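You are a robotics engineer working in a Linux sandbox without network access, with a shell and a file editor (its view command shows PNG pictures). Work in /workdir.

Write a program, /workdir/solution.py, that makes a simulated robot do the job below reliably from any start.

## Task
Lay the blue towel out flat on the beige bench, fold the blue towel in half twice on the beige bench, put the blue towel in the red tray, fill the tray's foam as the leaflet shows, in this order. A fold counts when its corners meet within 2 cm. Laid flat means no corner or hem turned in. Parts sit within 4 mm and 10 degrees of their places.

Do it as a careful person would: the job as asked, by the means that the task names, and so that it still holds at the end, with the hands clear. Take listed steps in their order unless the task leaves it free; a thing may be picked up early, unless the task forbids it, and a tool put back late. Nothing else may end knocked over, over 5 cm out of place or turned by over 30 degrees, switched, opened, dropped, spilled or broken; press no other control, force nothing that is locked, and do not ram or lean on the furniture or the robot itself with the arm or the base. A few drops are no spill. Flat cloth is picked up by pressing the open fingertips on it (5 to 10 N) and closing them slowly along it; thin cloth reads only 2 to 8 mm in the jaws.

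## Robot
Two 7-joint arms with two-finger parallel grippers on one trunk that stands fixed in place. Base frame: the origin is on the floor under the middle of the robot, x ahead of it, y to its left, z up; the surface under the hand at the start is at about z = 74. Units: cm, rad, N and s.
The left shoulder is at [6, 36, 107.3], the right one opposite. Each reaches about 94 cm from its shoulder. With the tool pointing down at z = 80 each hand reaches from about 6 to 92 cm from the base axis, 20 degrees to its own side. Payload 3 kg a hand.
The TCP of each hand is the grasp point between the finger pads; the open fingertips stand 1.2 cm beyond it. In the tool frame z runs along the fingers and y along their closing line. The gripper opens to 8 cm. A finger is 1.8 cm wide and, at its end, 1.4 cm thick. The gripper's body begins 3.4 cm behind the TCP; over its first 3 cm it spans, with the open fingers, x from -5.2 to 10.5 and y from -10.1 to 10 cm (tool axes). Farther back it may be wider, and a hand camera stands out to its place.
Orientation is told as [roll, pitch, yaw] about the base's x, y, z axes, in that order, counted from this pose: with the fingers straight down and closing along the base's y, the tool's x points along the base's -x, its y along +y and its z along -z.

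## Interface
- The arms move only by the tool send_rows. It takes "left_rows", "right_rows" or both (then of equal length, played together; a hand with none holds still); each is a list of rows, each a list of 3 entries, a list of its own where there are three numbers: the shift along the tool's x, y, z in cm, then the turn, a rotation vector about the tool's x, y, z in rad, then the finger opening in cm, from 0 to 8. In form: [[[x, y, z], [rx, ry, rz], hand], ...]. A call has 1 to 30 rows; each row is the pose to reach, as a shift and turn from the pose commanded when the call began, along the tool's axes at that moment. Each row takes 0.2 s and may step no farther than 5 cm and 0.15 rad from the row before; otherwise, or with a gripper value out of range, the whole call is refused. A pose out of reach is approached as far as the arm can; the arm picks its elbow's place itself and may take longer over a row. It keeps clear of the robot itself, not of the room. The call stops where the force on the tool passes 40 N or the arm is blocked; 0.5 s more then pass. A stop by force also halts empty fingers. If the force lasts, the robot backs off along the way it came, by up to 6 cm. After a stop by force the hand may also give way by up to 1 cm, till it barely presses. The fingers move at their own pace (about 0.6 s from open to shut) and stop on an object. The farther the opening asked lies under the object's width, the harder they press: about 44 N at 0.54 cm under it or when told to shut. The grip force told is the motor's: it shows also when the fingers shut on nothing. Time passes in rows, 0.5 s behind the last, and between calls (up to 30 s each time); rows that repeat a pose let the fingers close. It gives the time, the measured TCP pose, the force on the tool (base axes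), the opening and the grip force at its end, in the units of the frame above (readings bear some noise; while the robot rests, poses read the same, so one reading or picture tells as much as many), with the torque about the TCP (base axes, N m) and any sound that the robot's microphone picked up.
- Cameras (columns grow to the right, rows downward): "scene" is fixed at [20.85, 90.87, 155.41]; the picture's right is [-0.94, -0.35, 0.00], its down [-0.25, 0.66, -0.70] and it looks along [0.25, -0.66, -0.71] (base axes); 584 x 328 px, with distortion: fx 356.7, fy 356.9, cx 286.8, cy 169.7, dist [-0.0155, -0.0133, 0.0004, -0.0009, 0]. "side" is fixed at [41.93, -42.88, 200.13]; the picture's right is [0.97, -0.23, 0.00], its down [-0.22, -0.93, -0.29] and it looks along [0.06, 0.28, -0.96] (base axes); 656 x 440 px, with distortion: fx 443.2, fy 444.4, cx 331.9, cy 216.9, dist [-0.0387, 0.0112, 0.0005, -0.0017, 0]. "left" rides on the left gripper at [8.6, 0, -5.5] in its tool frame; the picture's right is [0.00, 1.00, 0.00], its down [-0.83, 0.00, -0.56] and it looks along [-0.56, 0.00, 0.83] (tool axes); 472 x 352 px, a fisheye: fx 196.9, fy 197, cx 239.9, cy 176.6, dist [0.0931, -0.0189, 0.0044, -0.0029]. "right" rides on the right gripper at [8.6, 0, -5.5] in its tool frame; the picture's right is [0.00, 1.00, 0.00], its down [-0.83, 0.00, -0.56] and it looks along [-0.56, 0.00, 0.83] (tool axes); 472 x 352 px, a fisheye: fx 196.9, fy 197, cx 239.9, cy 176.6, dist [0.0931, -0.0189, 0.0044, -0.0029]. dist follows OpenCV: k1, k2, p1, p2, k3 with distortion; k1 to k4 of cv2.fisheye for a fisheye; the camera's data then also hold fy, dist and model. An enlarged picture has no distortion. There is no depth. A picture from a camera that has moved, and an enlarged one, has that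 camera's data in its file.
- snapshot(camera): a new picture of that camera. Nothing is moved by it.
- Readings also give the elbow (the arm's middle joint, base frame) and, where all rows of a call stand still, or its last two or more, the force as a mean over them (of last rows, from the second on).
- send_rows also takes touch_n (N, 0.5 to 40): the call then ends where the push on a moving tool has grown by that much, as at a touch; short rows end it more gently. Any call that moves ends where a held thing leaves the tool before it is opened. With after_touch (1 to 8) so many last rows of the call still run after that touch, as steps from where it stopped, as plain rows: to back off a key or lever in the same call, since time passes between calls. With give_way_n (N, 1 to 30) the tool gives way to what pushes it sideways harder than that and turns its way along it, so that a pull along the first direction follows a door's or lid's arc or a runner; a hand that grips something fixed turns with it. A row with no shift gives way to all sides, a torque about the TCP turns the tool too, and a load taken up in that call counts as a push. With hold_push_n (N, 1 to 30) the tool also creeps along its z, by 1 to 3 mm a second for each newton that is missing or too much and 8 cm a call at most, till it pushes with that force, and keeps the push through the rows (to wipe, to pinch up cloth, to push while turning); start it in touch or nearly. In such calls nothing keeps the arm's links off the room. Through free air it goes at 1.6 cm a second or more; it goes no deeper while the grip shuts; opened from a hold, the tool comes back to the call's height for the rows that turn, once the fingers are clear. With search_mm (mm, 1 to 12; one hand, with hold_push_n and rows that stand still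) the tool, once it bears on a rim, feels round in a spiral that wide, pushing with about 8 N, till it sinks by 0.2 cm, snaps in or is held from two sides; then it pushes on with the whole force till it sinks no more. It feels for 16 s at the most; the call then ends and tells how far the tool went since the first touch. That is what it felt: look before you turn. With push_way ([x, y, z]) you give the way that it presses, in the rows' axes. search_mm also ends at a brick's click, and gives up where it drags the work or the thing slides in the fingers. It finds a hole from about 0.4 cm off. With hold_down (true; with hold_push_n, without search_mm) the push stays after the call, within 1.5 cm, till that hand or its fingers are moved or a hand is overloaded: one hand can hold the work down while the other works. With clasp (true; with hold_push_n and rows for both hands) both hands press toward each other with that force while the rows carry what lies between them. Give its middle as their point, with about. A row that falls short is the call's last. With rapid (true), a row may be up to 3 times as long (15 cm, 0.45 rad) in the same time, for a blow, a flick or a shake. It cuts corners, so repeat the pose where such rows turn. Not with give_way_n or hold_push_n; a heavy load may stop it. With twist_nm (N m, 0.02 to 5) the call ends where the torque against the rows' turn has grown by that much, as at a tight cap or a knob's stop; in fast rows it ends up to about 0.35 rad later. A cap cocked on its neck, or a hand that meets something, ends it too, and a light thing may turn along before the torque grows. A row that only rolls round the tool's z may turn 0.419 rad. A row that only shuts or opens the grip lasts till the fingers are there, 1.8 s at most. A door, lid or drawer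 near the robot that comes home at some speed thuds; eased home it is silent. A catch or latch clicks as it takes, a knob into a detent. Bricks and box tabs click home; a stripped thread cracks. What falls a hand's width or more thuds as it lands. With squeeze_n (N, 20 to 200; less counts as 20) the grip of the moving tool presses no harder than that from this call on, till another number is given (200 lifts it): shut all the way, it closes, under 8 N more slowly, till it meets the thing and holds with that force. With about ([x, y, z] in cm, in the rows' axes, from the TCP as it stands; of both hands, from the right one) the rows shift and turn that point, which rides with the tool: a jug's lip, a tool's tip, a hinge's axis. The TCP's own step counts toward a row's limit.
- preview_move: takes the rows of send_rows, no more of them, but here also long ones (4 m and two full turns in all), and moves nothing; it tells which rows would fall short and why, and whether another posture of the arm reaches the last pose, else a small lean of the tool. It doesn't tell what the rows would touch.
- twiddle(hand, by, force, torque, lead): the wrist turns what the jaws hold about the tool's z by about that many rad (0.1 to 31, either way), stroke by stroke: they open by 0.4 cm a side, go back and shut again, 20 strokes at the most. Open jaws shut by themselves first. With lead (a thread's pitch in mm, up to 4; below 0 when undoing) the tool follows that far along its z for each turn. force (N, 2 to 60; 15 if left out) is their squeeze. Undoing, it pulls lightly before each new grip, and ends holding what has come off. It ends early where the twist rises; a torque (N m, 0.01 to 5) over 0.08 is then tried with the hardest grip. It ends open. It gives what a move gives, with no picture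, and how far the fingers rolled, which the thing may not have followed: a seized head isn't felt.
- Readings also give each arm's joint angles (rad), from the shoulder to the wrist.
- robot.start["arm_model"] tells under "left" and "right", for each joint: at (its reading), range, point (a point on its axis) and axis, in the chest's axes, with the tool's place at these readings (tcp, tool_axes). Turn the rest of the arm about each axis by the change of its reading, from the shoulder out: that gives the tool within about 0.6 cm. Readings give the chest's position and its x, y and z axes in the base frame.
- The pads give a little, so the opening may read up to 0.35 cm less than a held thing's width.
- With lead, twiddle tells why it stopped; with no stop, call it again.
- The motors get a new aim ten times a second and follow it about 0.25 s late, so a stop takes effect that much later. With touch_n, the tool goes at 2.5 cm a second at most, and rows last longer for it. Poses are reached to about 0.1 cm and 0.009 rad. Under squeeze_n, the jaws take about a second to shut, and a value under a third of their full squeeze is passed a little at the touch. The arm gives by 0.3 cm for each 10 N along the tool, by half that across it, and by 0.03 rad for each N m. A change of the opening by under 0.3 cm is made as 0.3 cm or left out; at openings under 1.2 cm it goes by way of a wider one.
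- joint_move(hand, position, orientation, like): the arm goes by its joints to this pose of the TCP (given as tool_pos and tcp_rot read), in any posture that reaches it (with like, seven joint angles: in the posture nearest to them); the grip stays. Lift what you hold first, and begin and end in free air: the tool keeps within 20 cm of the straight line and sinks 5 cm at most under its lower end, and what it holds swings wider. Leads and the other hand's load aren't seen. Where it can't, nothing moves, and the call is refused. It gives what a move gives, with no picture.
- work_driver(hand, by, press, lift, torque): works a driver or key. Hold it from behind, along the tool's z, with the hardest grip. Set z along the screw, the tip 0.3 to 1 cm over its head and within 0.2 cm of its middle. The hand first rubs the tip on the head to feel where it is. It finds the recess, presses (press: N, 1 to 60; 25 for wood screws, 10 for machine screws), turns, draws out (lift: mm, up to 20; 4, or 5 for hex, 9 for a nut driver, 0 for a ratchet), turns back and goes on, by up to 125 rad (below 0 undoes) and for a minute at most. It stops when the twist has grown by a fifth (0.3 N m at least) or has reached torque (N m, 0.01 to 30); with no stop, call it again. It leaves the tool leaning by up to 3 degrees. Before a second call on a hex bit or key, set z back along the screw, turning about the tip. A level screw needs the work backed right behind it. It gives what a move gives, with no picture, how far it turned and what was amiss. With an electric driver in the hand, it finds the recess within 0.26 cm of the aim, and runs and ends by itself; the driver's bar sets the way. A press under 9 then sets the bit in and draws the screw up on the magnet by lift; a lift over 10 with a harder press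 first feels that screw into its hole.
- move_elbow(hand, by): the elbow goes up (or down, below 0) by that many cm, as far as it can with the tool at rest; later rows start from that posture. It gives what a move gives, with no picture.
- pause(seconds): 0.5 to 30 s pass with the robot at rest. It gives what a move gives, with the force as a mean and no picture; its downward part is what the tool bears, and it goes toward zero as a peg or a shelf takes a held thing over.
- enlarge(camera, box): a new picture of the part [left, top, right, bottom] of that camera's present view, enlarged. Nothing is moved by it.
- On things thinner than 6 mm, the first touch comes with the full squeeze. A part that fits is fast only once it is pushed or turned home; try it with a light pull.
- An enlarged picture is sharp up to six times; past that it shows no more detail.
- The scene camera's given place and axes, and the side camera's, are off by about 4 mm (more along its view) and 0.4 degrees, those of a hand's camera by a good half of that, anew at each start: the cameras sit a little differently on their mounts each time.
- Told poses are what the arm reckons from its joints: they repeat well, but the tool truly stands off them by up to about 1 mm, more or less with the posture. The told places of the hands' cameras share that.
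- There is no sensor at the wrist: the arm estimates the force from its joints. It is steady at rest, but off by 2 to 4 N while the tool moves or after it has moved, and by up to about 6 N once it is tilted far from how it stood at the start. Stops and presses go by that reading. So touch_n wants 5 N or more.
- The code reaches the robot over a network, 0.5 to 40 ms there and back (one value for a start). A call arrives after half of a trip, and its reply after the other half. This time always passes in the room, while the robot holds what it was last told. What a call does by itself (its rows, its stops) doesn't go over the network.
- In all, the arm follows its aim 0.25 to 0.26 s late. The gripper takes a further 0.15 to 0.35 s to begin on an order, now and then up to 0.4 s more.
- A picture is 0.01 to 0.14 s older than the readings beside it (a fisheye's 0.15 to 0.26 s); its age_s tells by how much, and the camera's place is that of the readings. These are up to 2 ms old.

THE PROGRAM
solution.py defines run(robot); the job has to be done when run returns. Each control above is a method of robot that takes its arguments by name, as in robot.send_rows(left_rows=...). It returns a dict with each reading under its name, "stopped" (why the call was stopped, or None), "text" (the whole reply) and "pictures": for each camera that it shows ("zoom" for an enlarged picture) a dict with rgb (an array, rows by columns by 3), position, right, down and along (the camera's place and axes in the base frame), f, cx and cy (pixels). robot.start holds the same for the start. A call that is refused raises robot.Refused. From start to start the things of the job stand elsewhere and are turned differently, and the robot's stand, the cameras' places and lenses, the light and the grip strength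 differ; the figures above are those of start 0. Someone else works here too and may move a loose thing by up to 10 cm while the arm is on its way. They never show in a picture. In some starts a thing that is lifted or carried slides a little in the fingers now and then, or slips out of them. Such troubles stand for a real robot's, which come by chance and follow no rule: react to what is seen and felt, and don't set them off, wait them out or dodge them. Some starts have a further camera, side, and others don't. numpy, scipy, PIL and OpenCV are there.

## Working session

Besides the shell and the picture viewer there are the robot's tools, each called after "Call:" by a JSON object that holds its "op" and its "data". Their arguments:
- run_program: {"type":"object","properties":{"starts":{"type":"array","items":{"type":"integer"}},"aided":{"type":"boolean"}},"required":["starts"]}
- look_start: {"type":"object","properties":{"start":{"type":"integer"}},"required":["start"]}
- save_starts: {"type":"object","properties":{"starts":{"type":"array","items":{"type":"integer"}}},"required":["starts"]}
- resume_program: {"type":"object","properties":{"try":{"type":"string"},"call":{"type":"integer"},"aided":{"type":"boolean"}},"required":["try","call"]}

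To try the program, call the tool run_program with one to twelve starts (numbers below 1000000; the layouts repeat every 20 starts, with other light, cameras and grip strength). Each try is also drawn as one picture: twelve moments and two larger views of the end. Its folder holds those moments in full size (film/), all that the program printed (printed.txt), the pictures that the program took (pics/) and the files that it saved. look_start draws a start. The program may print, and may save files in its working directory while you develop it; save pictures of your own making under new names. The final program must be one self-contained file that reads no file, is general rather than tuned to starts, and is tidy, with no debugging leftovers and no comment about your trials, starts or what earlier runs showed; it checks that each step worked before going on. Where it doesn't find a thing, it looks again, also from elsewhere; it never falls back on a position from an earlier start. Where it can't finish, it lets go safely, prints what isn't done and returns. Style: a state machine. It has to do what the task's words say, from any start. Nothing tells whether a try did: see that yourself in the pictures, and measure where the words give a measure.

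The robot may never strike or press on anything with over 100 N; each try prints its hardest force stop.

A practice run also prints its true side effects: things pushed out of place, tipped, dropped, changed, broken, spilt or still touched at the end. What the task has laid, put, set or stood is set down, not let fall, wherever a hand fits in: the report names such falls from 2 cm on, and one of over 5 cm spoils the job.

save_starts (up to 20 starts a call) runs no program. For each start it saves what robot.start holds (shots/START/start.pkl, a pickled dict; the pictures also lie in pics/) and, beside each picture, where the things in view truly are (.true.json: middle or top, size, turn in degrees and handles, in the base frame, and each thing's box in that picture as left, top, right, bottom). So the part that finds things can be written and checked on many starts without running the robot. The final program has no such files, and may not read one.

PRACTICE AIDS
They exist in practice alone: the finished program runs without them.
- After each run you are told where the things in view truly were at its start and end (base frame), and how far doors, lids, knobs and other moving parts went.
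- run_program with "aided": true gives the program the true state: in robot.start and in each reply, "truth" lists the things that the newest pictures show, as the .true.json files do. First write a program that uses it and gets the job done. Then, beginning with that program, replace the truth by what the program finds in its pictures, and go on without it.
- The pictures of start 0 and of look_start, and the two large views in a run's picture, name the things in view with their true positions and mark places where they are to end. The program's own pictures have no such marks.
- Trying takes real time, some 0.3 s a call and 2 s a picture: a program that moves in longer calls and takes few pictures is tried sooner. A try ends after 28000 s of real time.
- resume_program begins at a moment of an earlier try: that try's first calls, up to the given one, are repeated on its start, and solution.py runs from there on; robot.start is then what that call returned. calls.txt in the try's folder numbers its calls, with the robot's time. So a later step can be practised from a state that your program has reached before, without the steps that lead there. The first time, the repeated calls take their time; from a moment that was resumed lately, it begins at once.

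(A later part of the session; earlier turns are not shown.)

```bash
cd /workdir && cat src/5_job.py; cat src/1_see.py
```

```text
# ---------------------------------------------------------------- the job

STEPS = ("lay the towel flat", "fold it twice", "put it in the tray", "fill the foam", "put the tray back")

# state: (how often it may be entered, where to go on after a setback in it)
STATES = {
    "survey": (3, "survey"),
    "clear": (8, "clear"),
    "make_room": (12, "make_room"),
    "assess": (40, "make_room"),
    "spread": (12, "make_room"),
    "draw_out": (14, "make_room"),
    "shake_out": (10, "make_room"),
    "fold_once": (7, "make_room"),
    "fold_twice": (7, "make_room"),
    "stow": (6, "make_room"),
    "dock": (10, "dock"),
    "fill": (20, "dock"),
    "seat": (6, "dock"),
    "tidy": (3, "tidy"),
}


class Job:
    """The state machine: each state does its step, checks it and names the next state."""

    def __init__(self, robot):
        self.robot, self.rig = robot, Rig(robot)
        self.bench = Bench(self.rig)
        self.towel = Towel(self.rig, self.bench)
        self.visits, self.misses, self.done, self.rim = Counter(), Counter(), set(), None
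        self.tried, self.sitting = [], set()

    def run(self, state="survey"):
        while state:
            limit, fallback = STATES[state]
            self.visits[state] += 1
            if self.visits[state] > limit:
                print(f"Giving up on '{state}'.")
                state = None if state in ("survey", "tidy") else "tidy"
                continue
            try:
                print('>>', state, self.mark()) #DEV
                state = getattr(self, state)()
            except (Setback, self.robot.Refused) as trouble:
                print(f"Setback in '{state}': {trouble}")
                self.let_go()
                state = fallback
        undone = [step for step in STEPS if step not in self.done]
        print("Not done: " + "; ".join(undone) if undone else "The job is done.")

    def let_go(self):
        """Puts down whatever is held and takes the open hands up."""
        rig, bench = self.rig, self.bench
        with suppress(Setback, self.robot.Refused):
            if bench.carried and rig.width[bench.carried[0]] > 1:
                bench.set_down(*bench.carried)
            elif not bench.carried and self.towel.lane is not None:
                self.towel.put_down()
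        bench.carried = None
        for hand in HANDS:
            with suppress(self.robot.Refused):
                rig.fingers(**{hand: [min(8, max(rig.aim[hand][6], rig.width[hand] + 1.5, 3))] * 3})
                rig.attempt(**{hand: in_reach(hand, filled(way(z=max(88, rig.aim[hand][2])), rig.aim[hand]))})

    # ----- making ready

    def survey(self):
        self.bench.survey()
        self.towel.lane = self.bench.home[1] + 23.7
        self.towel.centre = self.towel.hint = vec(self.bench.edge + 22, self.towel.lane + 7)
        return "clear"

    def in_the_way(self, part, pose):
        return pose[1] - part.width() / 2 < self.bench.home[1] + 53

    def clear(self):
        """Stands the parts that are in the towel's way farther off."""
        bench = self.bench
        if self.visits["clear"] > 1:
            self.towel.ready(ELBOW_UP)
        bench.find_loose()
        while True:
            blocking = [part for part, pose in bench.parts.items() if self.in_the_way(part, pose)]
            if not blocking:
                bench.withdraw("left")
                return "make_room"
            part = max(blocking, key=lambda p: p.height - 3 * self.misses[p])
            self.misses[part] += 1
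            bench.shift("left", part, bench.free_spot("left", part, (bench.edge + 4, bench.leaflet[0] - 7), (bench.home[1] + 57, bench.end - 4)))
            self.misses[part] = 0

    def make_room(self):
        """Has the tray a little to the right, and the arms ready for the towel."""
        bench, aside = self.bench, self.bench.home - vec(0, 7, 0, 0)
        if norm(bench.tray[:2] - aside[:2]) > 1.5:
            if self.visits["make_room"] > 1:
                self.towel.ready(ELBOW_UP)
            bench.slide_tray(aside)
        bench.heap = bench.heap[:0]
        self.towel.ready(ELBOW_OUT)
        return "assess"

    # ----- the towel

    def look(self, folds):
        """Looks at the towel; tells whether it lies neatly with so many folds."""
        self.rim = self.towel.view(*((13, 105) if folds == 2 else (21, 116)))
        self.info(folds) #DEV
        return is_neat(self.towel.scene, self.rim, folds)

    def juts(self):
        """Whether the doubled towel lies as the second fold needs it, with its near right corner over the bench's edge."""
        box = Rectangle(self.rim)
        return box.size[0] > box.size[1] and heading(box.u) < -0.1 and self.bench.edge - self.rim[:, 0].min() > 0.7

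    def assess(self):
        """Takes up the folding where it stopped, or chooses what brings the towel nearer to lying flat."""
        flat, box = self.look(0), Rectangle(self.rim)
        if STEPS[0] in self.done and is_neat(self.towel.scene, self.rim, 2) and self.misses["stow"] < 3:
            self.misses["stow"] += 1
            self.done.add(STEPS[1])
            return "stow"
        if STEPS[0] in self.done and is_neat(self.towel.scene, self.rim, 1) and self.juts() and self.misses["fold"] < 2:
            self.misses["fold"] += 1
            return "fold_twice"
        self.done -= set(STEPS[:3])
        self.misses["stow"] = self.misses["fold"] = 0
        near = box.centre[0] - box.size[0] / 2 - self.bench.edge
        if flat and abs(box.centre[1] - self.towel.lane) < 4 and near < 6:
            self.done.add(STEPS[0])
            self.tried = []
            return "fold_once"
        if box.size[1] > 25 and area(self.rim) > 450 and near < 1 and self.tried[-2:] != ["draw_out"] * 2:
            state = "draw_out"
        elif area(self.rim) < 320 and self.visits["fold_twice"] and "shake_out" not in self.tried[-1:]:
            state = "shake_out"
        else:
            state = "shake_out" if self.tried[-2:] == ["spread"] * 2 else "spread"
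        self.tried.append(state)
        return state

    def spread(self):
        """Takes the likeliest hem; of a towel that keeps a corner turned in, one that ends at that corner."""
        candidates = hems(self.rim)[:4]
        if area(self.rim) > 0.95 * TOWEL_SIDE ** 2:
            self.misses["flat"] += 1
            candidates = candidates if self.misses["flat"] % 2 else candidates[::-1]
        choice = self.towel.hem_grasps(self.rim, candidates)
        if not choice:
            self.tried.append("shake_out")
            return "shake_out"
        self.towel.spread(*choice)
        return "assess"

    def draw_out(self):
        self.towel.draw_out(self.rim)
        return "assess"

    def shake_out(self):
        self.towel.shake_out(self.rim)
        return "assess"

    def fold_once(self):
        self.towel.fold_once(self.rim)
        need(self.look(1), "the first fold is not neat")
        return "fold_twice"

    def fold_twice(self):
        self.towel.fold_twice(self.rim)
        need(self.look(2), "the second fold is not neat")
        self.done.add(STEPS[1])
        return "stow"

    def stow(self):
        bench = self.bench
        bench.slide_tray(bench.berth())
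        need(self.look(2), "the folded towel was disturbed")
        self.towel.stow(self.rim)
        self.look(2)
        inside = box_distance((self.rim - posed(COMPARTMENT, bench.tray)[:2]) @ posed(np.eye(3), bench.tray * [0, 0, 0, 1])[:2, :2].T, (11.1, 10.7))
        print('  inside %.1f' % inside.max(), 'groove %.1f' % grooves(self.towel.scene, self.rim, 2.2)) #DEV
        need(inside.max() < 5, "the towel is not in the tray")
        if inside.max() < 0.5 and grooves(self.towel.scene, self.rim, 2.2) < 6:
            self.done.add(STEPS[2])
        return "dock"

    # ----- the foam

    def dock(self):
        """Brings the foam within the left hand's reach, and finds it and the parts that are still to go in."""
        bench = self.bench
        self.towel.ready(ELBOW_UP)
        bench.withdraw("left")
        bench.slide_tray(bench.dock())
        bench.find_loose()
        need(not bench.lost or self.visits["dock"] > 3, "not in sight: " + ", ".join(part.name for part in bench.lost))
        if not bench.loose():
            return "tidy"
        bench.gauge_foam("left")
        return "fill"

    def fill(self):
        self.bench.insert("left", self.bench.loose()[0])
        return "seat"

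    def seat(self):
        """Checks the part that went in last, and works it home if it sits askew."""
        bench, part = self.bench, self.bench.seated[-1]
        for tries in range(4):
            if bench.sits("left", part):
                self.sitting.add(part)
                break
            if tries < 3:
                bench.reseat("left", part)
        if len(self.sitting) == len(LEAFLET_ORDER):
            self.done.add(STEPS[3])
        return "fill" if bench.loose() else "tidy"

    def tidy(self):
        """Slides the tray back to where it stood and takes the hands away."""
        bench = self.bench
        if STEPS[3] not in self.done:
            self.towel.ready(ELBOW_UP)
        bench.withdraw("left")
        bench.slide_tray(bench.home)
        self.done.add(STEPS[4])


def run(robot):
    Job(robot).run()
# ---------------------------------------------------------------- seeing

def project(cam, points):
    """Pixels of base-frame points in a picture."""
    d = np.asarray(points, float) - cam["position"]
    x, y, z = d @ cam["right"], d @ cam["down"], d @ cam["along"]
    if cam.get("model") == "fisheye":
        r = np.hypot(x, y) + 1e-9
        t = np.arctan2(r, z)
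        scale = t * np.polyval([*cam["dist"][3::-1], 1], t * t) / r
    else:
        scale = 1 / np.maximum(z, 1e-3)
    return np.stack([cam["f"] * x * scale + cam["cx"], cam.get("fy", cam["f"]) * y * scale + cam["cy"]], -1)


class TopView:
    """A picture redrawn as a map of a level plane: columns run along x, rows along y."""

    def __init__(self, cam, centre, half, z=BENCH_Z, res=0.1):
        half = np.broadcast_to(half, 2)
        self.eye, self.origin, self.z, self.res = vec(*cam["position"]), vec(*centre[:2]) - half, z, res
        self.xy = np.stack(np.meshgrid(*(o + np.arange(0, 2 * h, res) for o, h in zip(self.origin, half))), -1)
        uv = project(cam, np.dstack([self.xy, np.full(self.xy.shape[:2], z)])).astype(np.float32)
        self.seen = ((uv > 0) & (uv < np.array(cam["rgb"].shape[1::-1]) - 1)).all(-1)
        smooth = cv2.GaussianBlur(cam["rgb"].astype(np.float32), (0, 0), 0.8)
        self.rgb = cv2.remap(smooth, uv[..., 0], uv[..., 1], cv2.INTER_LINEAR)

    def place(self, pixels):
        return self.origin + np.asarray(pixels, float) * self.res

    def cast(self, points):
        """Where points in space show on the map."""
        d = np.asarray(points, float) - self.eye
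        return self.eye[:2] + d[..., :2] * (self.z - self.eye[2]) / np.minimum(d[..., 2:], -1.0)

    def sample(self, image, points):
        pixels = (self.cast(points) - self.origin) / self.res
        return map_coordinates(image, [pixels[..., 1], pixels[..., 0]], order=1, mode="nearest")

    def silhouette(self, points, margin=0.0):
        pixels = np.clip((self.cast(points) - self.origin) / self.res, -9999, 9999).astype(np.int32)
        mask, hull = np.zeros(self.seen.shape, np.uint8), cv2.convexHull(pixels)
        cv2.fillConvexPoly(mask, hull, 1)
        cv2.polylines(mask, [hull], True, 1, 1 + int(2 * margin / self.res))
        return mask > 0

    def tint(self, paper):
        """Redness and blueness beside the bench's own colour, and brightness beside the pixel's surroundings."""
        c = self.rgb / paper + 0.08
        around = cv2.morphologyEx(c.max(-1), cv2.MORPH_CLOSE, np.ones((int(1.7 / self.res) | 1,) * 2))
        return np.log(c[..., 0] / c[..., 1]), np.log(c[..., 2] / c[..., 1]), c.max(-1) / around

    def patches(self, mask, least, speck=0.0, gap=0.0):
        """The rims of a mask's patches of at least that area, largest first."""
        mask = (mask & self.seen).astype(np.uint8)
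        for operation, size in ((cv2.MORPH_OPEN, speck), (cv2.MORPH_CLOSE, gap)):
            kernel = cv2.getStructuringElement(cv2.MORPH_ELLIPSE, (int(size / self.res) | 1,) * 2)
            mask = cv2.morphologyEx(mask, operation, kernel)
        rims = sorted(cv2.findContours(mask, cv2.RETR_LIST, cv2.CHAIN_APPROX_NONE)[0], key=cv2.contourArea)
        return [self.place(rim[:, 0]) for rim in rims[::-1] if cv2.contourArea(rim) * self.res ** 2 > least]

    def match(self, rim, shape, z, yaws):
        """The pose at height z in which a shape best fills a rim, and the mean misfit."""
        reach = (rim @ COMPASS).max(0) + self.res / 2
        level = z + shape[:, 2].mean()
        scale = (self.eye[2] - level) / (self.eye[2] - self.z)
        guess = self.eye[:2] + (rim.mean(0) - self.eye[:2]) * scale

        def misfit(p):
            return ((self.cast(posed(shape, vec(p[0], p[1], z, p[2]))) @ COMPASS).max(0) - reach) * scale

        yaw = min(yaws, key=lambda a: misfit([*guess, a]).std())
        fit = least_squares(lambda p: np.r_[misfit(p), 0.02 * (p[2] - yaw)], [*guess, yaw],
                            loss="soft_l1", f_scale=0.05, max_nfev=30)
        return vec(fit.x[0], fit.x[1], z, fit.x[2]), np.abs(fit.fun).mean()


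def bench_colour(view):
    palest = view.rgb.min(-1)
    low, high = np.percentile(palest[view.seen], [60, 80])
    return np.median(view.rgb[view.seen & (palest >= low) & (palest <= high)], 0)


def is_towel(u, v, w):
    return (u < -0.25) & (v > 0.22)


def is_tray(u, v, w):
    return (u > 0.45) & (v > -0.3)


def is_brass(u, v, w):
    """Brass, or the glare on it."""
    return (u > -0.08) & (u < 0.3) & ((v < -0.11) | (np.abs(v - 0.1) < 0.055)) & (w > 0.7)


def is_white(u, v, w):
    return np.hypot(u, v - 0.07) < 0.17


# a ring that tells a part from a speck on the bench or a shadow on the towel
PROOFS = {COUPLING: (turned((4.2, 0.85)), is_brass), LOCK: (turned((5.4, 0.45)), is_white)}


# the colour of a fallen part and the stretches of its length that have it
PAINT = {part: (part.colour, [(part.marker[:, 2].min(), part.height)]) for part in (OIL, BITS, PLUGS)}
PAINT[LOCK] = LOCK.colour, [(0, 2.1), (4.05, 4.9)]
PAINT[COUPLING] = lambda u, v, w: (u > 0.04) & (u < 0.35) & (v < -0.15), [(0, 4.2)]


def rises(view, shade, lines, across):
    """How much a shade rises across each of the lines."""
    rise = view.sample(shade, lines + across) - view.sample(shade, lines - across)
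    return 0.7 * np.median(rise, -1) + 0.3 * rise.mean(-1)


def find_edge(view, paper, farthest, depth, ys):
    """The x of the bench's front edge."""
    shade, xs = np.clip((view.rgb / paper).max(-1), 0.5, 1.0), farthest - np.arange(0, depth, 0.05)
    return xs[rises(view, shade, grid(xs, ys, [BENCH_Z])[:, :, 0], vec(0.2, 0, 0)).argmax()]


def find_bench(view, paper, tray):
    """The bench's front edge, its left end and the pose of the leaflet's lower right corner."""
    edge = find_edge(view, paper, tray[0] - 16, 15, tray[1] + np.arange(45, 75))
    shade, ys = np.clip((view.rgb / paper).max(-1), 0.57, 1.0), tray[1] + np.arange(60, 105, 0.1)
    lines = grid(edge + np.arange(2, 22), ys, [BENCH_Z])[:, :, 0].swapaxes(0, 1)
    end = ys[rises(view, shade, lines, vec(0, -0.4, 0)).argmax()]
    v = view.tint(paper)[1]
    shade = np.clip(v, 0, 0.07) * (v < 0.2)
    feet = grid(edge + np.arange(20, 44, 0.2), [end - 25], [BENCH_Z], np.arange(-0.25, 0.25, 0.01)).reshape(-1, 4)
    line = np.outer(np.arange(-15, 10, 0.5), [0, 1, 0])
    foot = feet[rises(view, shade, np.array([posed(line, f) for f in feet]), vec(0.35, 0, 0)).argmax()]
    margin = posed(grid([0.6], np.arange(0, -36, -0.2), [0])[0, :, 0], foot)
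    corner = margin[np.cumsum(view.sample(shade, margin) - 0.035).argmax()]
    return edge, end, vec(corner[0] - 0.6, corner[1], BENCH_Z, foot[3])


def find_parts(view, paper, hidden, floors):
    """Poses of the upright parts that a view shows; floors gives the height to look for each at."""
    tint, found, hidden = view.tint(paper), {}, hidden.copy()
    for part in sorted(floors, key=lambda p: (p is COUPLING, p is not OIL)):
        yaws = np.arange(0, part.period, 0.26) if part.period else [0.0]
        rims = view.patches(part.colour(*tint) & ~hidden, 0.6, speck=0.25, gap=0.1 if part is COUPLING else 0.4)
        fits = [view.match(rim, part.marker, floors[part], yaws) for rim in rims if np.ptp(rim, axis=0).max() < 12]
        if part in PROOFS:
            ring, colour = PROOFS[part]
            fits = [fit for fit in fits if colour(*(view.sample(c, posed(ring, fit[0])) for c in tint)).mean() > 0.6]
        pose, misfit = min(fits, key=lambda fit: fit[1], default=(None, np.inf))
        if misfit < 0.1 + 0.004 * (view.eye[2] - BENCH_Z):
            found[part] = pose
            hidden |= view.silhouette(posed(part.body, pose), 0.3)
        globals().get('DBG', lambda *a: 0)(part, pose, misfit)
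    return found


def fallen_pattern(part):
    """Points on a fallen part's painted stretches, on the rest of its upper side, and just round it."""
    heights, radius = np.unique(part.body[:, 2]), part.width() / 2
    along, across = grid(np.arange(0.15, part.height, 0.2), np.linspace(-0.85, 0.85, 5)).reshape(-1, 2).T
    half = np.interp(along, heights, [part.body[part.body[:, 2] == z, 0].max() for z in heights])
    top = np.c_[along, across * half, radius + (radius + 0 * half if part.period else half * np.sqrt(1 - across ** 2))]
    painted = np.any([(low < along) & (along < high) for low, high in PAINT[part][1]], 0)
    ends, sides = (along < 0.2) | (along == along.max()), np.abs(across) > 0.8
    ring = np.r_[top[ends] + np.outer(np.sign(along[ends] - 1), [0.4, 0, 0]), top[sides] * [1, 1 / 0.85, 1] + np.outer(across[sides], [0, 0.25, 0])]
    return top[painted], top[~painted], ring


def find_fallen(view, paper, hidden, part):
    """The pose of the foot of a part that lies on its side, and how well it fits the view (1 at best)."""
    tint, (paint, rest, ring) = view.tint(paper), fallen_pattern(part)
    coloured = PAINT[part][0](*tint) & ~hidden
    plain = np.clip((np.abs(tint[1] + 0.02) - 0.035) / 0.04, 0, 1) * ~coloured
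    colour, other = (cv2.GaussianBlur(shade.astype(np.float32), (0, 0), 0.12 / view.res) for shade in (coloured, plain))

    def misfit(p):
        def mean(shade, points):
            return view.sample(shade, posed(points, vec(p[0], p[1], BENCH_Z, p[2]))).mean()

        return mean(colour, ring) - mean(colour, paint) * (0.6 + 0.4 * mean(other, rest) - mean(colour, rest) if len(rest) else 1)

    guesses = []
    for rim in view.patches(coloured, 1.5, speck=0.25)[:3]:
        middle = view.eye[:2] + (rim.mean(0) - view.eye[:2]) * (view.eye[2] - BENCH_Z - part.width()) / (view.eye[2] - view.z)
        guesses += [vec(*(middle - towards(yaw) * np.mean(PAINT[part][1][0])), yaw) for yaw in np.arange(24) * np.pi / 12]
    fits = [minimize(misfit, p, method="Nelder-Mead", options={"initial_simplex": p + np.diag([0, 0.3, 0.3, 0.1])[:, 1:], "maxfev": 90})
            for p in sorted(guesses, key=misfit)[:6]]
    best = min(fits, key=lambda fit: fit.fun, default=None)
    return (vec(best.x[0], best.x[1], BENCH_Z, wrap(best.x[2])), -best.fun) if best else (None, 0.0)


def pocket_distance(part, xy, tray):
    """Signed distance of level points from a pocket's wall."""
    pocket = pocket_of(part, tray)
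    along = towards(pocket[3])
    offsets = (xy - pocket[:2]) @ np.array([along, perp(along)]).T
    return box_distance(offsets, part.hole) if part.period else norm(offsets) - part.hole[0]


def pocket_rays(view, tray, parts):
    """For each empty pocket in view, the sight lines that graze what shows of its yellow floor."""
    yellow = view.rgb[..., :2].min(-1) - view.rgb[..., 2]
    rays = {}
    for part in parts:
        near = (pocket_distance(part, view.xy, tray) < 0.8) & view.seen
        floor = yellow[near & (yellow > 12)]
        if floor.size * view.res ** 2 > 0.4:
            for rim in view.patches(near & (yellow > 0.45 * np.median(floor)), 0.3)[:1]:
                rays[part] = np.c_[rim, np.full(len(rim), view.z)][::2] - view.eye
    return rays


def pocket_misfit(eye, rays, tray):
    """How far such sight lines miss their pocket's rim or the foot of its wall."""
    return np.concatenate([np.maximum(*(pocket_distance(part, (eye + r * (z - eye[2]) / r[:, 2:])[:, :2], tray)
                                        for z in (FOAM_Z, POCKET_Z))) for part, r in rays.items()])
```

```bash
cd /workdir && cat src/3_parts.py
```

```text
# ---------------------------------------------------------------- the bench and its rigid things

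CARRY = 0.6             # how far over the bench a part is carried
SLANTS = 0.8, -0.62     # how the hand leans before and after it turns a fallen part upright


class Bench:
    """What is known of the bench, and the handling of the tray and the parts on it."""

    def __init__(self, rig):
        self.rig = rig
        self.paper, self.parts, self.seated, self.fallen, self.lost = {}, {}, [], set(), set()
        self.tray = self.home = self.leaflet = self.edge = self.end = None
        self.heap, self.carried = np.zeros((0, 3)), None

    # ----- finding things

    def survey(self):
        rig = self.rig
        rig.move(**{h: way(z=112) for h in HANDS})
        rig.move(left=rig.overhead("left", (48, 42), 126))
        for station in ((48, -12), (50, -35), (58, 5)):
            rig.move(hold=1, right=rig.overhead("right", station, 126))
            view = TopView(rig.robot.snapshot(camera="right")["pictures"]["right"], (55, -10), (32, 50), 76, 0.2)
            self.paper["right"] = bench_colour(view)
            reds = view.patches(is_tray(*view.tint(self.paper["right"])), 250, gap=1.0)
            if reds:
                break
        need(reds, "the tray is not in sight")
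        self.tray = vec(*(reds[0].mean(0) - vec(4, 0)), BENCH_Z, 0)
        self.find_tray()
        self.home = self.tray.copy()
        rig.move(hold=1, left=rig.overhead("left", self.tray[:2] + vec(-6, 61), 120))
        view = rig.look("left", self.tray[:2] + vec(0, 65), (27, 34))
        self.paper["left"] = bench_colour(view)
        self.edge, self.end, self.leaflet = find_bench(view, self.paper["left"], self.tray)

    def find_tray(self):
        """Places the tray by its red rim, from above."""
        for offset in ((-5, 0), (-2, 8), (-2, -8)):
            self.rig.move(hold=1, right=[way(z=max(90, self.rig.pos["right"][2])),
                                         self.rig.overhead("right", self.tray[:2] + offset, 120)])
            view = self.rig.look("right", self.tray, (28, 24), 77)
            for rim in view.patches(is_tray(*view.tint(self.paper["right"])), 250, gap=1.5)[:1]:
                pose, misfit = view.match(rim, TRAY, BENCH_Z, np.arange(-0.6, 0.61, 0.1))
                self.tray = pose
                if misfit < 0.5:
                    return
        raise Setback("the tray's rim is not in sight")

    def spot_parts(self, hand, view):
        """The loose parts on the bench in a view: their poses, and whether they have fallen over."""
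        hidden = view.silhouette(posed(LEAFLET, self.leaflet), 0.3) | view.silhouette(posed(TRAY, self.tray), 0.3)
        wanted = [part for part in LEAFLET_ORDER if part not in self.seated]
        found = {part: (pose, False) for part, pose in find_parts(view, self.paper[hand], hidden, dict.fromkeys(wanted, BENCH_Z)).items()}
        for part in PAINT.keys() & wanted:
            pose, score = find_fallen(view, self.paper[hand], hidden, part)
            if score > (0.7 if part in found else 0.58):
                found[part] = pose, True
            if score > 0.5 and V.get('fall'): print('  fallen', part.name[:3], pose, '%.2f' % score, part in found and found[part][1]) #DEV
        return {part: spot for part, spot in found.items() if self.edge < spot[0][0] < self.edge + 50 and spot[0][1] < self.end}

    def note(self, part, pose, fallen=False):
        self.parts[part] = pose
        self.fallen = self.fallen | {part} if fallen else self.fallen - {part}
        self.lost.discard(part)

    def find_loose(self):
        """Searches the bench from above for the parts that are not in the foam, and stands up those that have fallen."""
        self.lost = set(LEAFLET_ORDER) - set(self.seated)
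        self.parts, self.fallen = {part: self.parts[part] for part in self.seated}, set()
        side = self.home[1] + 11.5
        for x, y in ((14, 50), (22, 20), (8, 64), (22, 40), (8, 30), (8, 5)):
            self.withdraw("right")
            self.rig.move(hold=1, left=[way(z=max(90, self.rig.pos["left"][2])),
                                        self.rig.overhead("left", (self.edge + x, side + y), 116)])
            for centre in grid(self.edge + max(x - 7, 11) + vec(0, 19), side + y + vec(-12, 12)).reshape(-1, 2):
                view = self.rig.look("left", centre, (12, 15), 77, 0.07)
                for part, (pose, fallen) in self.spot_parts("left", view).items():
                    if (np.abs(view.cast(posed(self.shape(part, fallen), pose).mean(0)) - centre) < vec(11.5, 14.5)).all():
                        self.note(part, pose, fallen)
            if not self.lost:
                break
        for part in list(self.fallen):
            self.stand_up("left", part)

    def note_heap(self, hand, view):
        rims = view.patches(is_towel(*view.tint(self.paper[hand])), 15)
        self.heap = np.vstack([self.heap[:0], *(np.c_[rim, np.full(len(rim), z)][::8] for rim in rims for z in (76.5, 78.5))])

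    def loose(self):
        return [part for part in LEAFLET_ORDER if part not in self.seated and part not in self.lost]

    def shape(self, part, fallen=None):
        return part.fallen if (part in self.fallen if fallen is None else fallen) else part.body

    # ----- planning

    def obstacles(self, but=None):
        others = [posed(self.shape(part), pose) for part, pose in self.parts.items() if part is not but]
        wall = grid([self.edge + 47.5], self.home[1] + np.arange(-10, 52, 2), BENCH_Z + np.arange(4, 25, 4)).reshape(-1, 3)
        return np.vstack([posed(LEAFLET, self.leaflet), wall, posed(TRAY, self.tray), self.heap, *others])

    def stance(self, hand, part, pose, hold, play, skews=(0,), across=None):
        """The best waypoint to have a part at a pose between the fingers, if may be across a yaw: (merit, room, waypoint)."""
        twist, tip, level = hold
        obstacles, period = self.obstacles(part), part.period or np.pi / 12
        obstacles = obstacles[norm(obstacles[:, :2] - pose[:2]) < 22]
        options = []
        for turns, skew in product(range(-int(5 / period), int(5 / period) + 1), skews):
            yaw = wrap(pose[3] + twist, period) + period * turns + skew
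            grasp = way(pose, pose[2] + level, yaw, leaning(towards(yaw), tip), min(part.width(twist + skew) + 2 * play, 8))
            cost = strain(hand, grasp) + (0 if across is None else 1.5 * np.cos(yaw - across) ** 2)
            if cost < 8:
                clear = room(grasp, obstacles)
                options.append((min(clear, 1.5, 4 * clear - 1.5) - cost - 5 * abs(skew), clear, grasp))
        return max(options, key=lambda option: option[0], default=(-np.inf, -np.inf, None))

    def plan(self, hand, part, goal, shallow=False):
        """Waypoints to take a part and to set it down at a goal, and the least room at either."""
        plans, highest = [], part.waist + 0.35
        skews = (0, -0.4, 0.4) if part.period and goal[2] == BENCH_Z else (0,)
        for twist, tip in product((0, np.pi / 2) if part is BITS else (0,), (0, 0.35, 0.7) if part is OIL else (0, 0.3, -0.3)):
            lowest = max(2.4 if goal[2] == BENCH_Z else 3.35 + 0.6 * abs(tip), part.waist - 0.9, part.height - 3.3 / np.cos(tip))
            for level in [highest] if shallow else np.linspace(lowest, highest, 1 + int((highest - lowest) / 0.3 + 0.5)):
                take = self.stance(hand, part, self.parts[part], (twist, tip, level), 0.5 if shallow else 0.8, skews)
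                put = self.stance(hand, part, goal, (twist, tip, level), 0.45)
                merit = take[0] + put[0] - 0.3 * twist - 2 * abs(tip) - (4 if part is OIL else 1.5) * level
                plans.append((merit, take[2], put[2], min(take[1], put[1])))
        _, grasp, put, clear = max(plans, key=lambda plan: plan[0])
        need(grasp is not None and put is not None, f"the {part.name} is out of reach")
        return grasp, put, clear

    def free_spot(self, hand, part, xs, ys):
        """A handy place in a region that keeps a part away from the others."""
        spots = grid(np.arange(*xs), np.arange(*ys)).reshape(-1, 2)
        gaps = [norm(spots - pose[:2]) - 3 * (OIL in (part, other)) for other, pose in self.parts.items() if other is not part]
        gaps.append(2 * (spots - self.leaflet[:2]) @ -towards(self.leaflet[3]) - 8)
        merit = np.minimum(np.min(gaps, 0), 10) - 0.03 * norm(spots - self.parts[part][:2])
        merit -= 0.5 * np.maximum(37 - norm(spots - SHOULDER[hand][:2]), 0)
        return vec(*spots[merit.argmax()], BENCH_Z, 0)

    def track(self, hand, goal, obstacles, radius):
        """Level points to a goal, over the bench and, where that is cheap, round what stands on it."""
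        start = self.rig.aim[hand][:2]
        vias = grid(self.edge + np.arange(4, 28, 3), np.linspace(start[1], goal[1], 7)).reshape(-1, 2)
        sheet, best = posed(LEAFLET[:22], self.leaflet)[:, :2], (np.inf, None)
        for via in ((start + goal[:2]) / 2, *vias):
            line = np.vstack([np.linspace(a, b, 2 + int(norm(b - a) / 2.5))[1:] for a, b in ((start, via), (via, goal[:2]))])
            tops = ((norm(line[:, None] - obstacles[:, :2]) < radius) * (obstacles[:, 2] - BENCH_Z)).max(1)
            span = norm(line - SHOULDER[hand][:2])
            toll = 1 + 0.6 * tops + np.maximum(35 - span, 0) + 3 * np.maximum(span - max(span[0], span[-1], 66), 0)
            toll += np.maximum(10 - norm(line[:, None] - sheet).min(1), 0)
            cost = toll @ norm(np.diff(line, axis=0, prepend=[start]))
            best = min(best, (cost, np.vstack([start, line])), key=lambda option: option[0])
        return best[1]

    def travel(self, hand, goal, lowest, part=None):
        """Takes a hand, and the part in it, over a waypoint: at the lowest height, or as much higher as is needed."""
        start, obstacles = self.rig.aim[hand], self.obstacles(part)
        below, radius = (self.carried[2][2] - BENCH_Z, part.body[:, 0].max() + 3) if part else (0, 0)
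        line = self.track(hand, goal, obstacles[len(LEAFLET)::3], radius)
        run = np.r_[0, np.cumsum(norm(np.diff(line, axis=0)) + 1e-3)]
        floor = np.array([max(lowest, obstacles[norm(obstacles[:, :2] - xy) < radius, 2].max(initial=0) + below + 1.4) for xy in line])
        if part:
            floor = np.maximum(floor, (box_distance(line - self.tray[:2], (20, 14)) < 0) * (BENCH_Z + below + 4.4))

        def route(late):
            poses = start + np.outer(np.clip((run / run[-1] - max(late, 0)) / (1 - abs(late)), 0, 1), goal - start)
            poses[:, :2], poses[:, 2], poses[:, 6] = line, floor, self.rig.width[hand]
            if part:
                poses[:, 4:6] = [posed([*start[4:6], 0], vec(0, 0, 0, yaw - start[3]))[:2] for yaw in poses[:, 3]]
            for pose in poses:
                while room(pose, obstacles) < 1.0 and pose[2] < lowest + 14:
                    pose[2] += 1
            return poses

        poses = min(map(route, (0, 0.35, -0.35)), key=lambda option: option[:, 2].sum())
        poses[:, 2] = (poses[:, 2] - 0.8 * np.abs(run[:, None] - run)).max(1)
        poses[:, 2], poses[:, 6] = np.maximum(poses[:, 2], start[2] - 0.8 * run), start[6]
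        if not part:
            poses = [poses[0], *(in_reach(hand, pose) for pose in poses[:0:-2][::-1]), way(z=lowest)]
        self.rig.move(step=4.9, hold=1, **{hand: poses})

    def withdraw(self, hand):
        """Takes an empty hand up and out to its own side."""
        y = self.home[1] + 66 if hand == "left" else min(self.home[1] - 8, -42)
        rest = way((max(self.edge + 12, 42), y), 104, 0, (0, 0), 8)
        if norm(self.rig.aim[hand][:3] - rest[:3]) > 1:
            self.rig.move(**{hand: [way(z=max(90, self.rig.aim[hand][2])), way(z=max(96, self.rig.aim[hand][2])), rest]})

    # ----- handling parts

    def hover(self, part, grasp):
        """The upright waypoint from which to look at a part: over it, or nearer to the robot if something is in the way."""
        obstacles = self.obstacles(part)
        poses = [way(grasp[:2] - AHEAD * back, 87, grasp[3], (0, 0), 8) for back in range(7)]
        return max(poses, key=lambda pose: min(room(pose, obstacles), 1.1))

    def inspect(self, hand, part, goal):
        """Looks at a part and what is round it from close above, with the hand turned to take it."""
        rig = self.rig
        grasp = self.plan(hand, part, goal)[0]
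        for _ in range(4):
            if rig.aim[hand][6] < 8:
                rig.fingers(**{hand: 8})
            self.travel(hand, self.hover(part, grasp), 87)
            view = rig.look(hand, grasp, 8, 77, 0.05)
            found = {p: pose for p, (pose, fallen) in self.spot_parts(hand, view).items() if not fallen}
            need(part in found, f"the {part.name} does not stand where it did")
            self.parts.update({p: pose for p, pose in found.items() if p is part or norm(pose[:2] - grasp[:2]) < 7})
            self.note_heap(hand, view)
            before, grasp = grasp, self.plan(hand, part, goal)[0]
            if norm(grasp[:2] - before[:2]) < 1.5 and abs(grasp[3] - before[3]) < 0.6:
                return

    def grip(self, hand, part, grasp, put):
        """Comes down round a part at one waypoint and closes on it, to take it to another."""
        rig = self.rig
        rig.move(**{hand: [way(grasp, 87, grasp[3], grasp[4:6], 8), way(z=BENCH_Z + self.shape(part)[:, 2].max() + 2.5, grip=grasp[6])]})
        need(rig.attempt(step=1.5, options={"touch_n": 8}, **{hand: grasp}) or rig.pos[hand][2] < grasp[2] + 0.25,
             f"a finger met something by the {part.name}")
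        rig.fingers({"squeeze_n": 40}, **{hand: [0, 0]})
        self.check_held(hand, part, put)
        self.carried = hand, part, filled(way(grip=put[6]), grasp)

    def take(self, hand, part, goal, shallow=False):
        """Grips a standing part; gives the waypoint at which to set it down."""
        grasp, put, clear = self.plan(hand, part, goal, shallow)
        print('take', hand[0], part.name[:3], '%.1f' % clear, np.round(grasp[:6], 1), np.round(put[3], 1), end=' ') #DEV
        need(clear > -0.5 or shallow, f"no room to take the {part.name}")
        self.grip(hand, part, grasp, put)
        return put

    def check_held(self, hand, part, put):
        need(abs(self.rig.width[hand] - put[6] + 1) < 0.5, f"the {part.name} is not in the fingers")

    def let_go(self, hand, opening):
        self.carried = None
        self.rig.fingers(**{hand: [opening] * 3})
        self.rig.move(hold=1, **{hand: in_reach(hand, filled(way(z=87), self.rig.aim[hand]))})

    def land(self, hand, put):
        """Lowers the held part till it touches, and leaves it there."""
        self.rig.attempt(step=0.4, options={"touch_n": 6}, **{hand: way(z=put[2] - 1.0)})
        print('set %.2f' % (self.rig.pos[hand][2] - put[2]), self.rig.width[hand]) #DEV
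        self.let_go(hand, put[6])

    def set_down(self, hand, part, put):
        """Carries a part to a waypoint on the bench and leaves it there."""
        self.travel(hand, put, put[2] + CARRY, part)
        self.check_held(hand, part, put)
        self.land(hand, put)

    def shift(self, hand, part, goal):
        """Stands a part elsewhere on the bench; one that is close to the towel is taken by its very top and eased away first."""
        self.inspect(hand, part, goal)
        pose = self.parts[part]
        close = norm(self.heap[:, :2] - pose[:2]).min(initial=np.inf) < part.width() / 2 + 1
        put = self.take(hand, part, goal, shallow=close)
        if close:
            obstacles = self.obstacles(part)[:, :2]
            aside = max(pose[:2] + 5 * COMPASS.T, key=lambda xy: norm(obstacles - xy).min())
            self.rig.move(step=1.0, **{hand: [way(z=put[2] + 0.3), way(aside)]})
        self.set_down(hand, part, put)
        self.parts[part] = goal

    def examine(self, hand, part):
        """Looks at a part that seems to have fallen from straight above; tells whether it has."""
        middle = posed(self.shape(part), self.parts[part]).mean(0)
        pose = self.rig.overhead(hand, middle, 99)
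        pose[2] = max(pose[2], 103 if room(pose, self.obstacles()) < 1 else 0)
        self.rig.fingers(**{hand: 8})
        self.travel(hand, pose, pose[2])
        view = self.rig.look(hand, middle, 9, 77, 0.05)
        found = self.spot_parts(hand, view)
        need(part in found, f"the {part.name} is not where it was")
        self.note(part, *found[part])
        self.note_heap(hand, view)
        return part in self.fallen

    def side_grip(self, hand, part, xy, yaw, tips):
        """The merit of having a fallen part between the fingers with each of some leans, and the waypoint for the first."""
        obstacles, across = self.obstacles(part), part.width(np.pi / 2)
        obstacles, options = obstacles[norm(obstacles[:, :2] - xy) < 24], []
        for turn in wrap(yaw) + 2 * np.pi * vec(-1, 0, 1):
            poses = [way(xy, BENCH_Z + (3.6 if tip < 0 else 1.45 + 0.3 * tip), turn, leaning(towards(turn), tip), across + 1.8) for tip in tips]
            if strain(hand, poses[0]) < 8:
                options.append((min(min(2 * room(pose, obstacles) - 1, 3) - strain(hand, pose) for pose in poses), poses[0]))
        return max(options, key=lambda option: option[0], default=(-np.inf, None))

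    def stand_up(self, hand, part):
        """Grips a fallen part aslant and turns it onto its foot; where that cannot be done, it is first laid in a better place."""
        rig, level = self.rig, max(3.5, part.height - 4)
        for _ in range(3):
            if not self.examine(hand, part):
                return
            pose = self.parts[part]
            xy = pose[:2] + towards(pose[3]) * level
            merit, grasp = self.side_grip(hand, part, xy, pose[3], SLANTS[:1])
            aslant, flip = merit > -0.5, 0
            if not aslant:
                merit, grasp, flip = max(((*self.side_grip(hand, part, xy, pose[3] + f, [0]), f) for f in (0, np.pi)), key=lambda o: o[0])
            need(merit > -4, f"no room to take the fallen {part.name}")
            options = []
            for spot in grid(np.arange(self.edge + 7, self.leaflet[0] - 9, 4), np.arange(self.home[1] + 48, self.end - 6, 4)).reshape(-1, 2):
                for yaw in np.arange(8) * np.pi / 4:
                    worth, put = self.side_grip(hand, part, spot, yaw, SLANTS)
                    cost, lay = (0, put) if aslant or put is None else self.side_grip(hand, part, spot, yaw + flip, [0])
                    options.append((min(worth, 1.5) + min(cost, 0) - 0.02 * norm(spot - xy), lay, yaw))
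            _, put, yaw = max(options, key=lambda option: option[0])
            print('  side', part.name[:3], aslant, '%.1f %.1f' % (merit, _), grasp, put, end=' ') #DEV
            put[6] -= 0.9
            self.grip(hand, part, grasp, put)
            self.travel(hand, put, put[2] + CARRY, part)
            if aslant:
                rig.move(turn=0.1, **{hand: [way(z=put[2] + CARRY + (level - 1) * np.sin(SLANTS[0] - tip), lean=leaning(towards(yaw), tip))
                                             for tip in np.linspace(*SLANTS, 6)[1:]]})
                put[2] = BENCH_Z + level + 0.2
            self.check_held(hand, part, put)
            self.land(hand, put)
            self.note(part, vec(*(put[:2] - towards(yaw) * level * (not aslant)), BENCH_Z, yaw + np.pi / 2 * aslant), not aslant)
        need(not self.examine(hand, part), f"the {part.name} does not stay standing")

    # ----- the tray and its foam

    def berth(self):
        """The place, as near to the right as may be, at which the left hand reaches the tray's compartment."""
        pose = self.home - vec(0, 7, 0, 0)
        while norm(posed(COMPARTMENT + vec(9.6, 6.7, 0), pose)[:2] - SHOULDER["left"][:2]) > 88:
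            pose[:2] += -0.5 * AHEAD if pose[0] > self.home[0] - 7 else 0.5 * LEFT
        return pose

    def dock(self):
        """The place at which the left hand, upright, reaches all of the foam."""
        pose = self.home.copy()
        while pose[1] < self.leaflet[1] - 15 and (pose[1] < -10 or norm(pocket_of(COUPLING, pose)[:2] - SHOULDER["left"][:2]) > 69):
            pose[1] += 0.5
        return pose

    def slide_tray(self, goal):
        """Draws the tray to a place, unless it is there, by the middle of its right wall."""
        rig = self.rig
        self.find_tray()
        if norm(self.tray[:2] - goal[:2]) < 1.5:
            return
        start, end = (posed([1.0, -11.2, 2.3], pose) for pose in (self.tray, goal))
        self.travel("right", way(start, 88, self.tray[3], (0, 0), 8), 88)
        rig.move(right=way(z=79.5, grip=3.4))
        need(rig.attempt(step=1.0, options={"touch_n": 8}, right=way(z=start[2])), "a finger met the tray's rim")
        rig.fingers({"squeeze_n": 40}, right=[0, 0])
        need(0.1 < rig.width["right"] < 1.5, "the tray's wall is not in the fingers")
        try:
            rig.move(step=1.0, turn=0.04, hold=1, right=way(end, yaw=goal[3]))
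        finally:
            self.let_go("right", 3.0)
        self.tray = goal.copy()
        self.find_tray()
        self.parts.update({part: pocket_of(part, self.tray) for part in self.seated})
        need(norm(self.tray[:2] - goal[:2]) < 1.5, "the tray did not follow")

    def gauge_foam(self, hand):
        """Fits the foam's pose and the seat of a hand's camera to views of the empty pockets from several sides."""
        rig, views = self.rig, []
        middle = posed([-11, 0, 0], self.tray)[:2]
        self.travel(hand, way(middle, 92, 0, (0, 0), 8), 92)
        for turn, offset, z in ((0, 4, 92), (0, 0, 83), (1.5, 4, 90), (2.9, 3, 87)):
            yaw = -SIGN[hand] * turn
            rig.move(hold=2, **{hand: way(middle + towards(yaw) * offset, max(z, 87 if self.seated else 0), yaw, (0, 0), 8)})
            view = rig.look(hand, middle, (6.5, 11), FOAM_Z, 0.04)
            rays = pocket_rays(view, self.tray, self.loose())
            if rays:
                views.append((view.eye, rays, rig.axes[hand]))
        need(len(views) > 2, "the foam's pockets are not in sight")

        def misfit(p):
            tray, errors = vec(p[0], p[1], BENCH_Z, p[2]), [(p[3:] + rig.trim[hand]) * np.repeat([0.7, 30], 3)]
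            for eye, rays, axes in views:
                turn = Rotation.from_rotvec(axes @ p[6:]).as_matrix()
                errors.append(pocket_misfit(eye + axes @ p[3:6], {k: r @ turn.T for k, r in rays.items()}, tray))
            return np.concatenate(errors)

        fit = least_squares(misfit, np.r_[self.tray[[0, 1, 3]], np.zeros(6)], loss="soft_l1", f_scale=0.03, x_scale="jac", max_nfev=30)
        print('gauge', fit.x, '%.3f' % np.median(np.abs(fit.fun))) #DEV
        need(np.median(np.abs(fit.fun)) < 0.07, "the foam's pockets do not match")
        self.tray[[0, 1, 3]] = fit.x[:3]
        rig.trim[hand] = rig.trim[hand] + fit.x[3:]

    def insert(self, hand, part):
        """Takes a part from the bench and sinks it into its pocket."""
        rig, pocket = self.rig, pocket_of(part, self.tray)
        self.inspect(hand, part, pocket)
        put = self.take(hand, part, pocket)
        rim = put[2] + FOAM_Z - POCKET_Z
        self.travel(hand, put, self.carried[2][2] + CARRY, part)
        self.check_held(hand, part, put)
        rig.move(hold=1, **{hand: way(z=rim + 1.8)})
        rig.attempt(step=0.3, options={"touch_n": 8}, **{hand: way(z=put[2] - 0.4)})
        touched = rig.pos[hand][2]
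        print('in', rig.pos[hand] - put[:3], rig.width[hand], end=' ') #DEV
        if touched > put[2] + 0.8:
            rig.attempt(hold=9, options={"hold_push_n": 10, "search_mm": 5, "push_way": (-rig.axes[hand][2]).tolist()}, **{hand: way()})
            print('  search', rig.pos[hand] - put[:3], rig.force[hand], rig.width[hand], end=' ') #DEV
        self.carried[2][2] += max(0, touched - rim)
        need(rig.pos[hand][2] < max(rim - 0.7, touched - 1.3), f"the {part.name} does not go into its pocket")
        self.parts[part] = pocket
        self.seated.append(part)
        self.let_go(hand, put[6])

    def sits(self, hand, part):
        """Whether a part shows where it would if it sat on the floor of its pocket."""
        pocket = pocket_of(part, self.tray)
        view = self.rig.look(hand, pocket, 7, POCKET_Z + part.marker[:, 2].mean(), 0.05)
        found = find_parts(view, self.paper[hand], ~view.silhouette(posed(part.marker, pocket), 1.2), {part: POCKET_Z})
        print('seat', found[part][:2] - pocket[:2] if found else None) #DEV
        return part in found and norm(found[part][:2] - pocket[:2]) < 0.28

    def reseat(self, hand, part):
        """Straightens a part that sits askew in its pocket between the jaws, from another side than before, and presses it down."""
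        rig, pocket = self.rig, pocket_of(part, self.tray)
        holds = [(twist, 0, part.waist + 0.35) for twist in ((0, np.pi / 2) if part is BITS else (0,))]
        _, clear, grasp = max((self.stance(hand, part, pocket, hold, 1.1, across=rig.aim[hand][3]) for hold in holds), key=lambda s: s[0])
        need(clear > -0.3, f"no room to get at the {part.name}")
        print('  reseat', '%.1f' % clear, grasp, end=' ') #DEV
        rig.move(**{hand: [way(grasp, 87, grasp[3], (0, 0), 8), way(z=POCKET_Z + part.height + 3.5, grip=grasp[6])]})
        rig.attempt(step=1.0, options={"touch_n": 8}, **{hand: grasp})
        rig.fingers({"squeeze_n": 25}, **{hand: [0, 0]})
        if rig.width[hand] > 1:
            rig.attempt(step=0.3, options={"touch_n": 8}, **{hand: way(z=grasp[2] - 0.9)})
        print(rig.pos[hand][2] - grasp[2], rig.width[hand], end=' ') #DEV
        self.let_go(hand, max(rig.width[hand] + 0.9, grasp[6] - 1.3))
```

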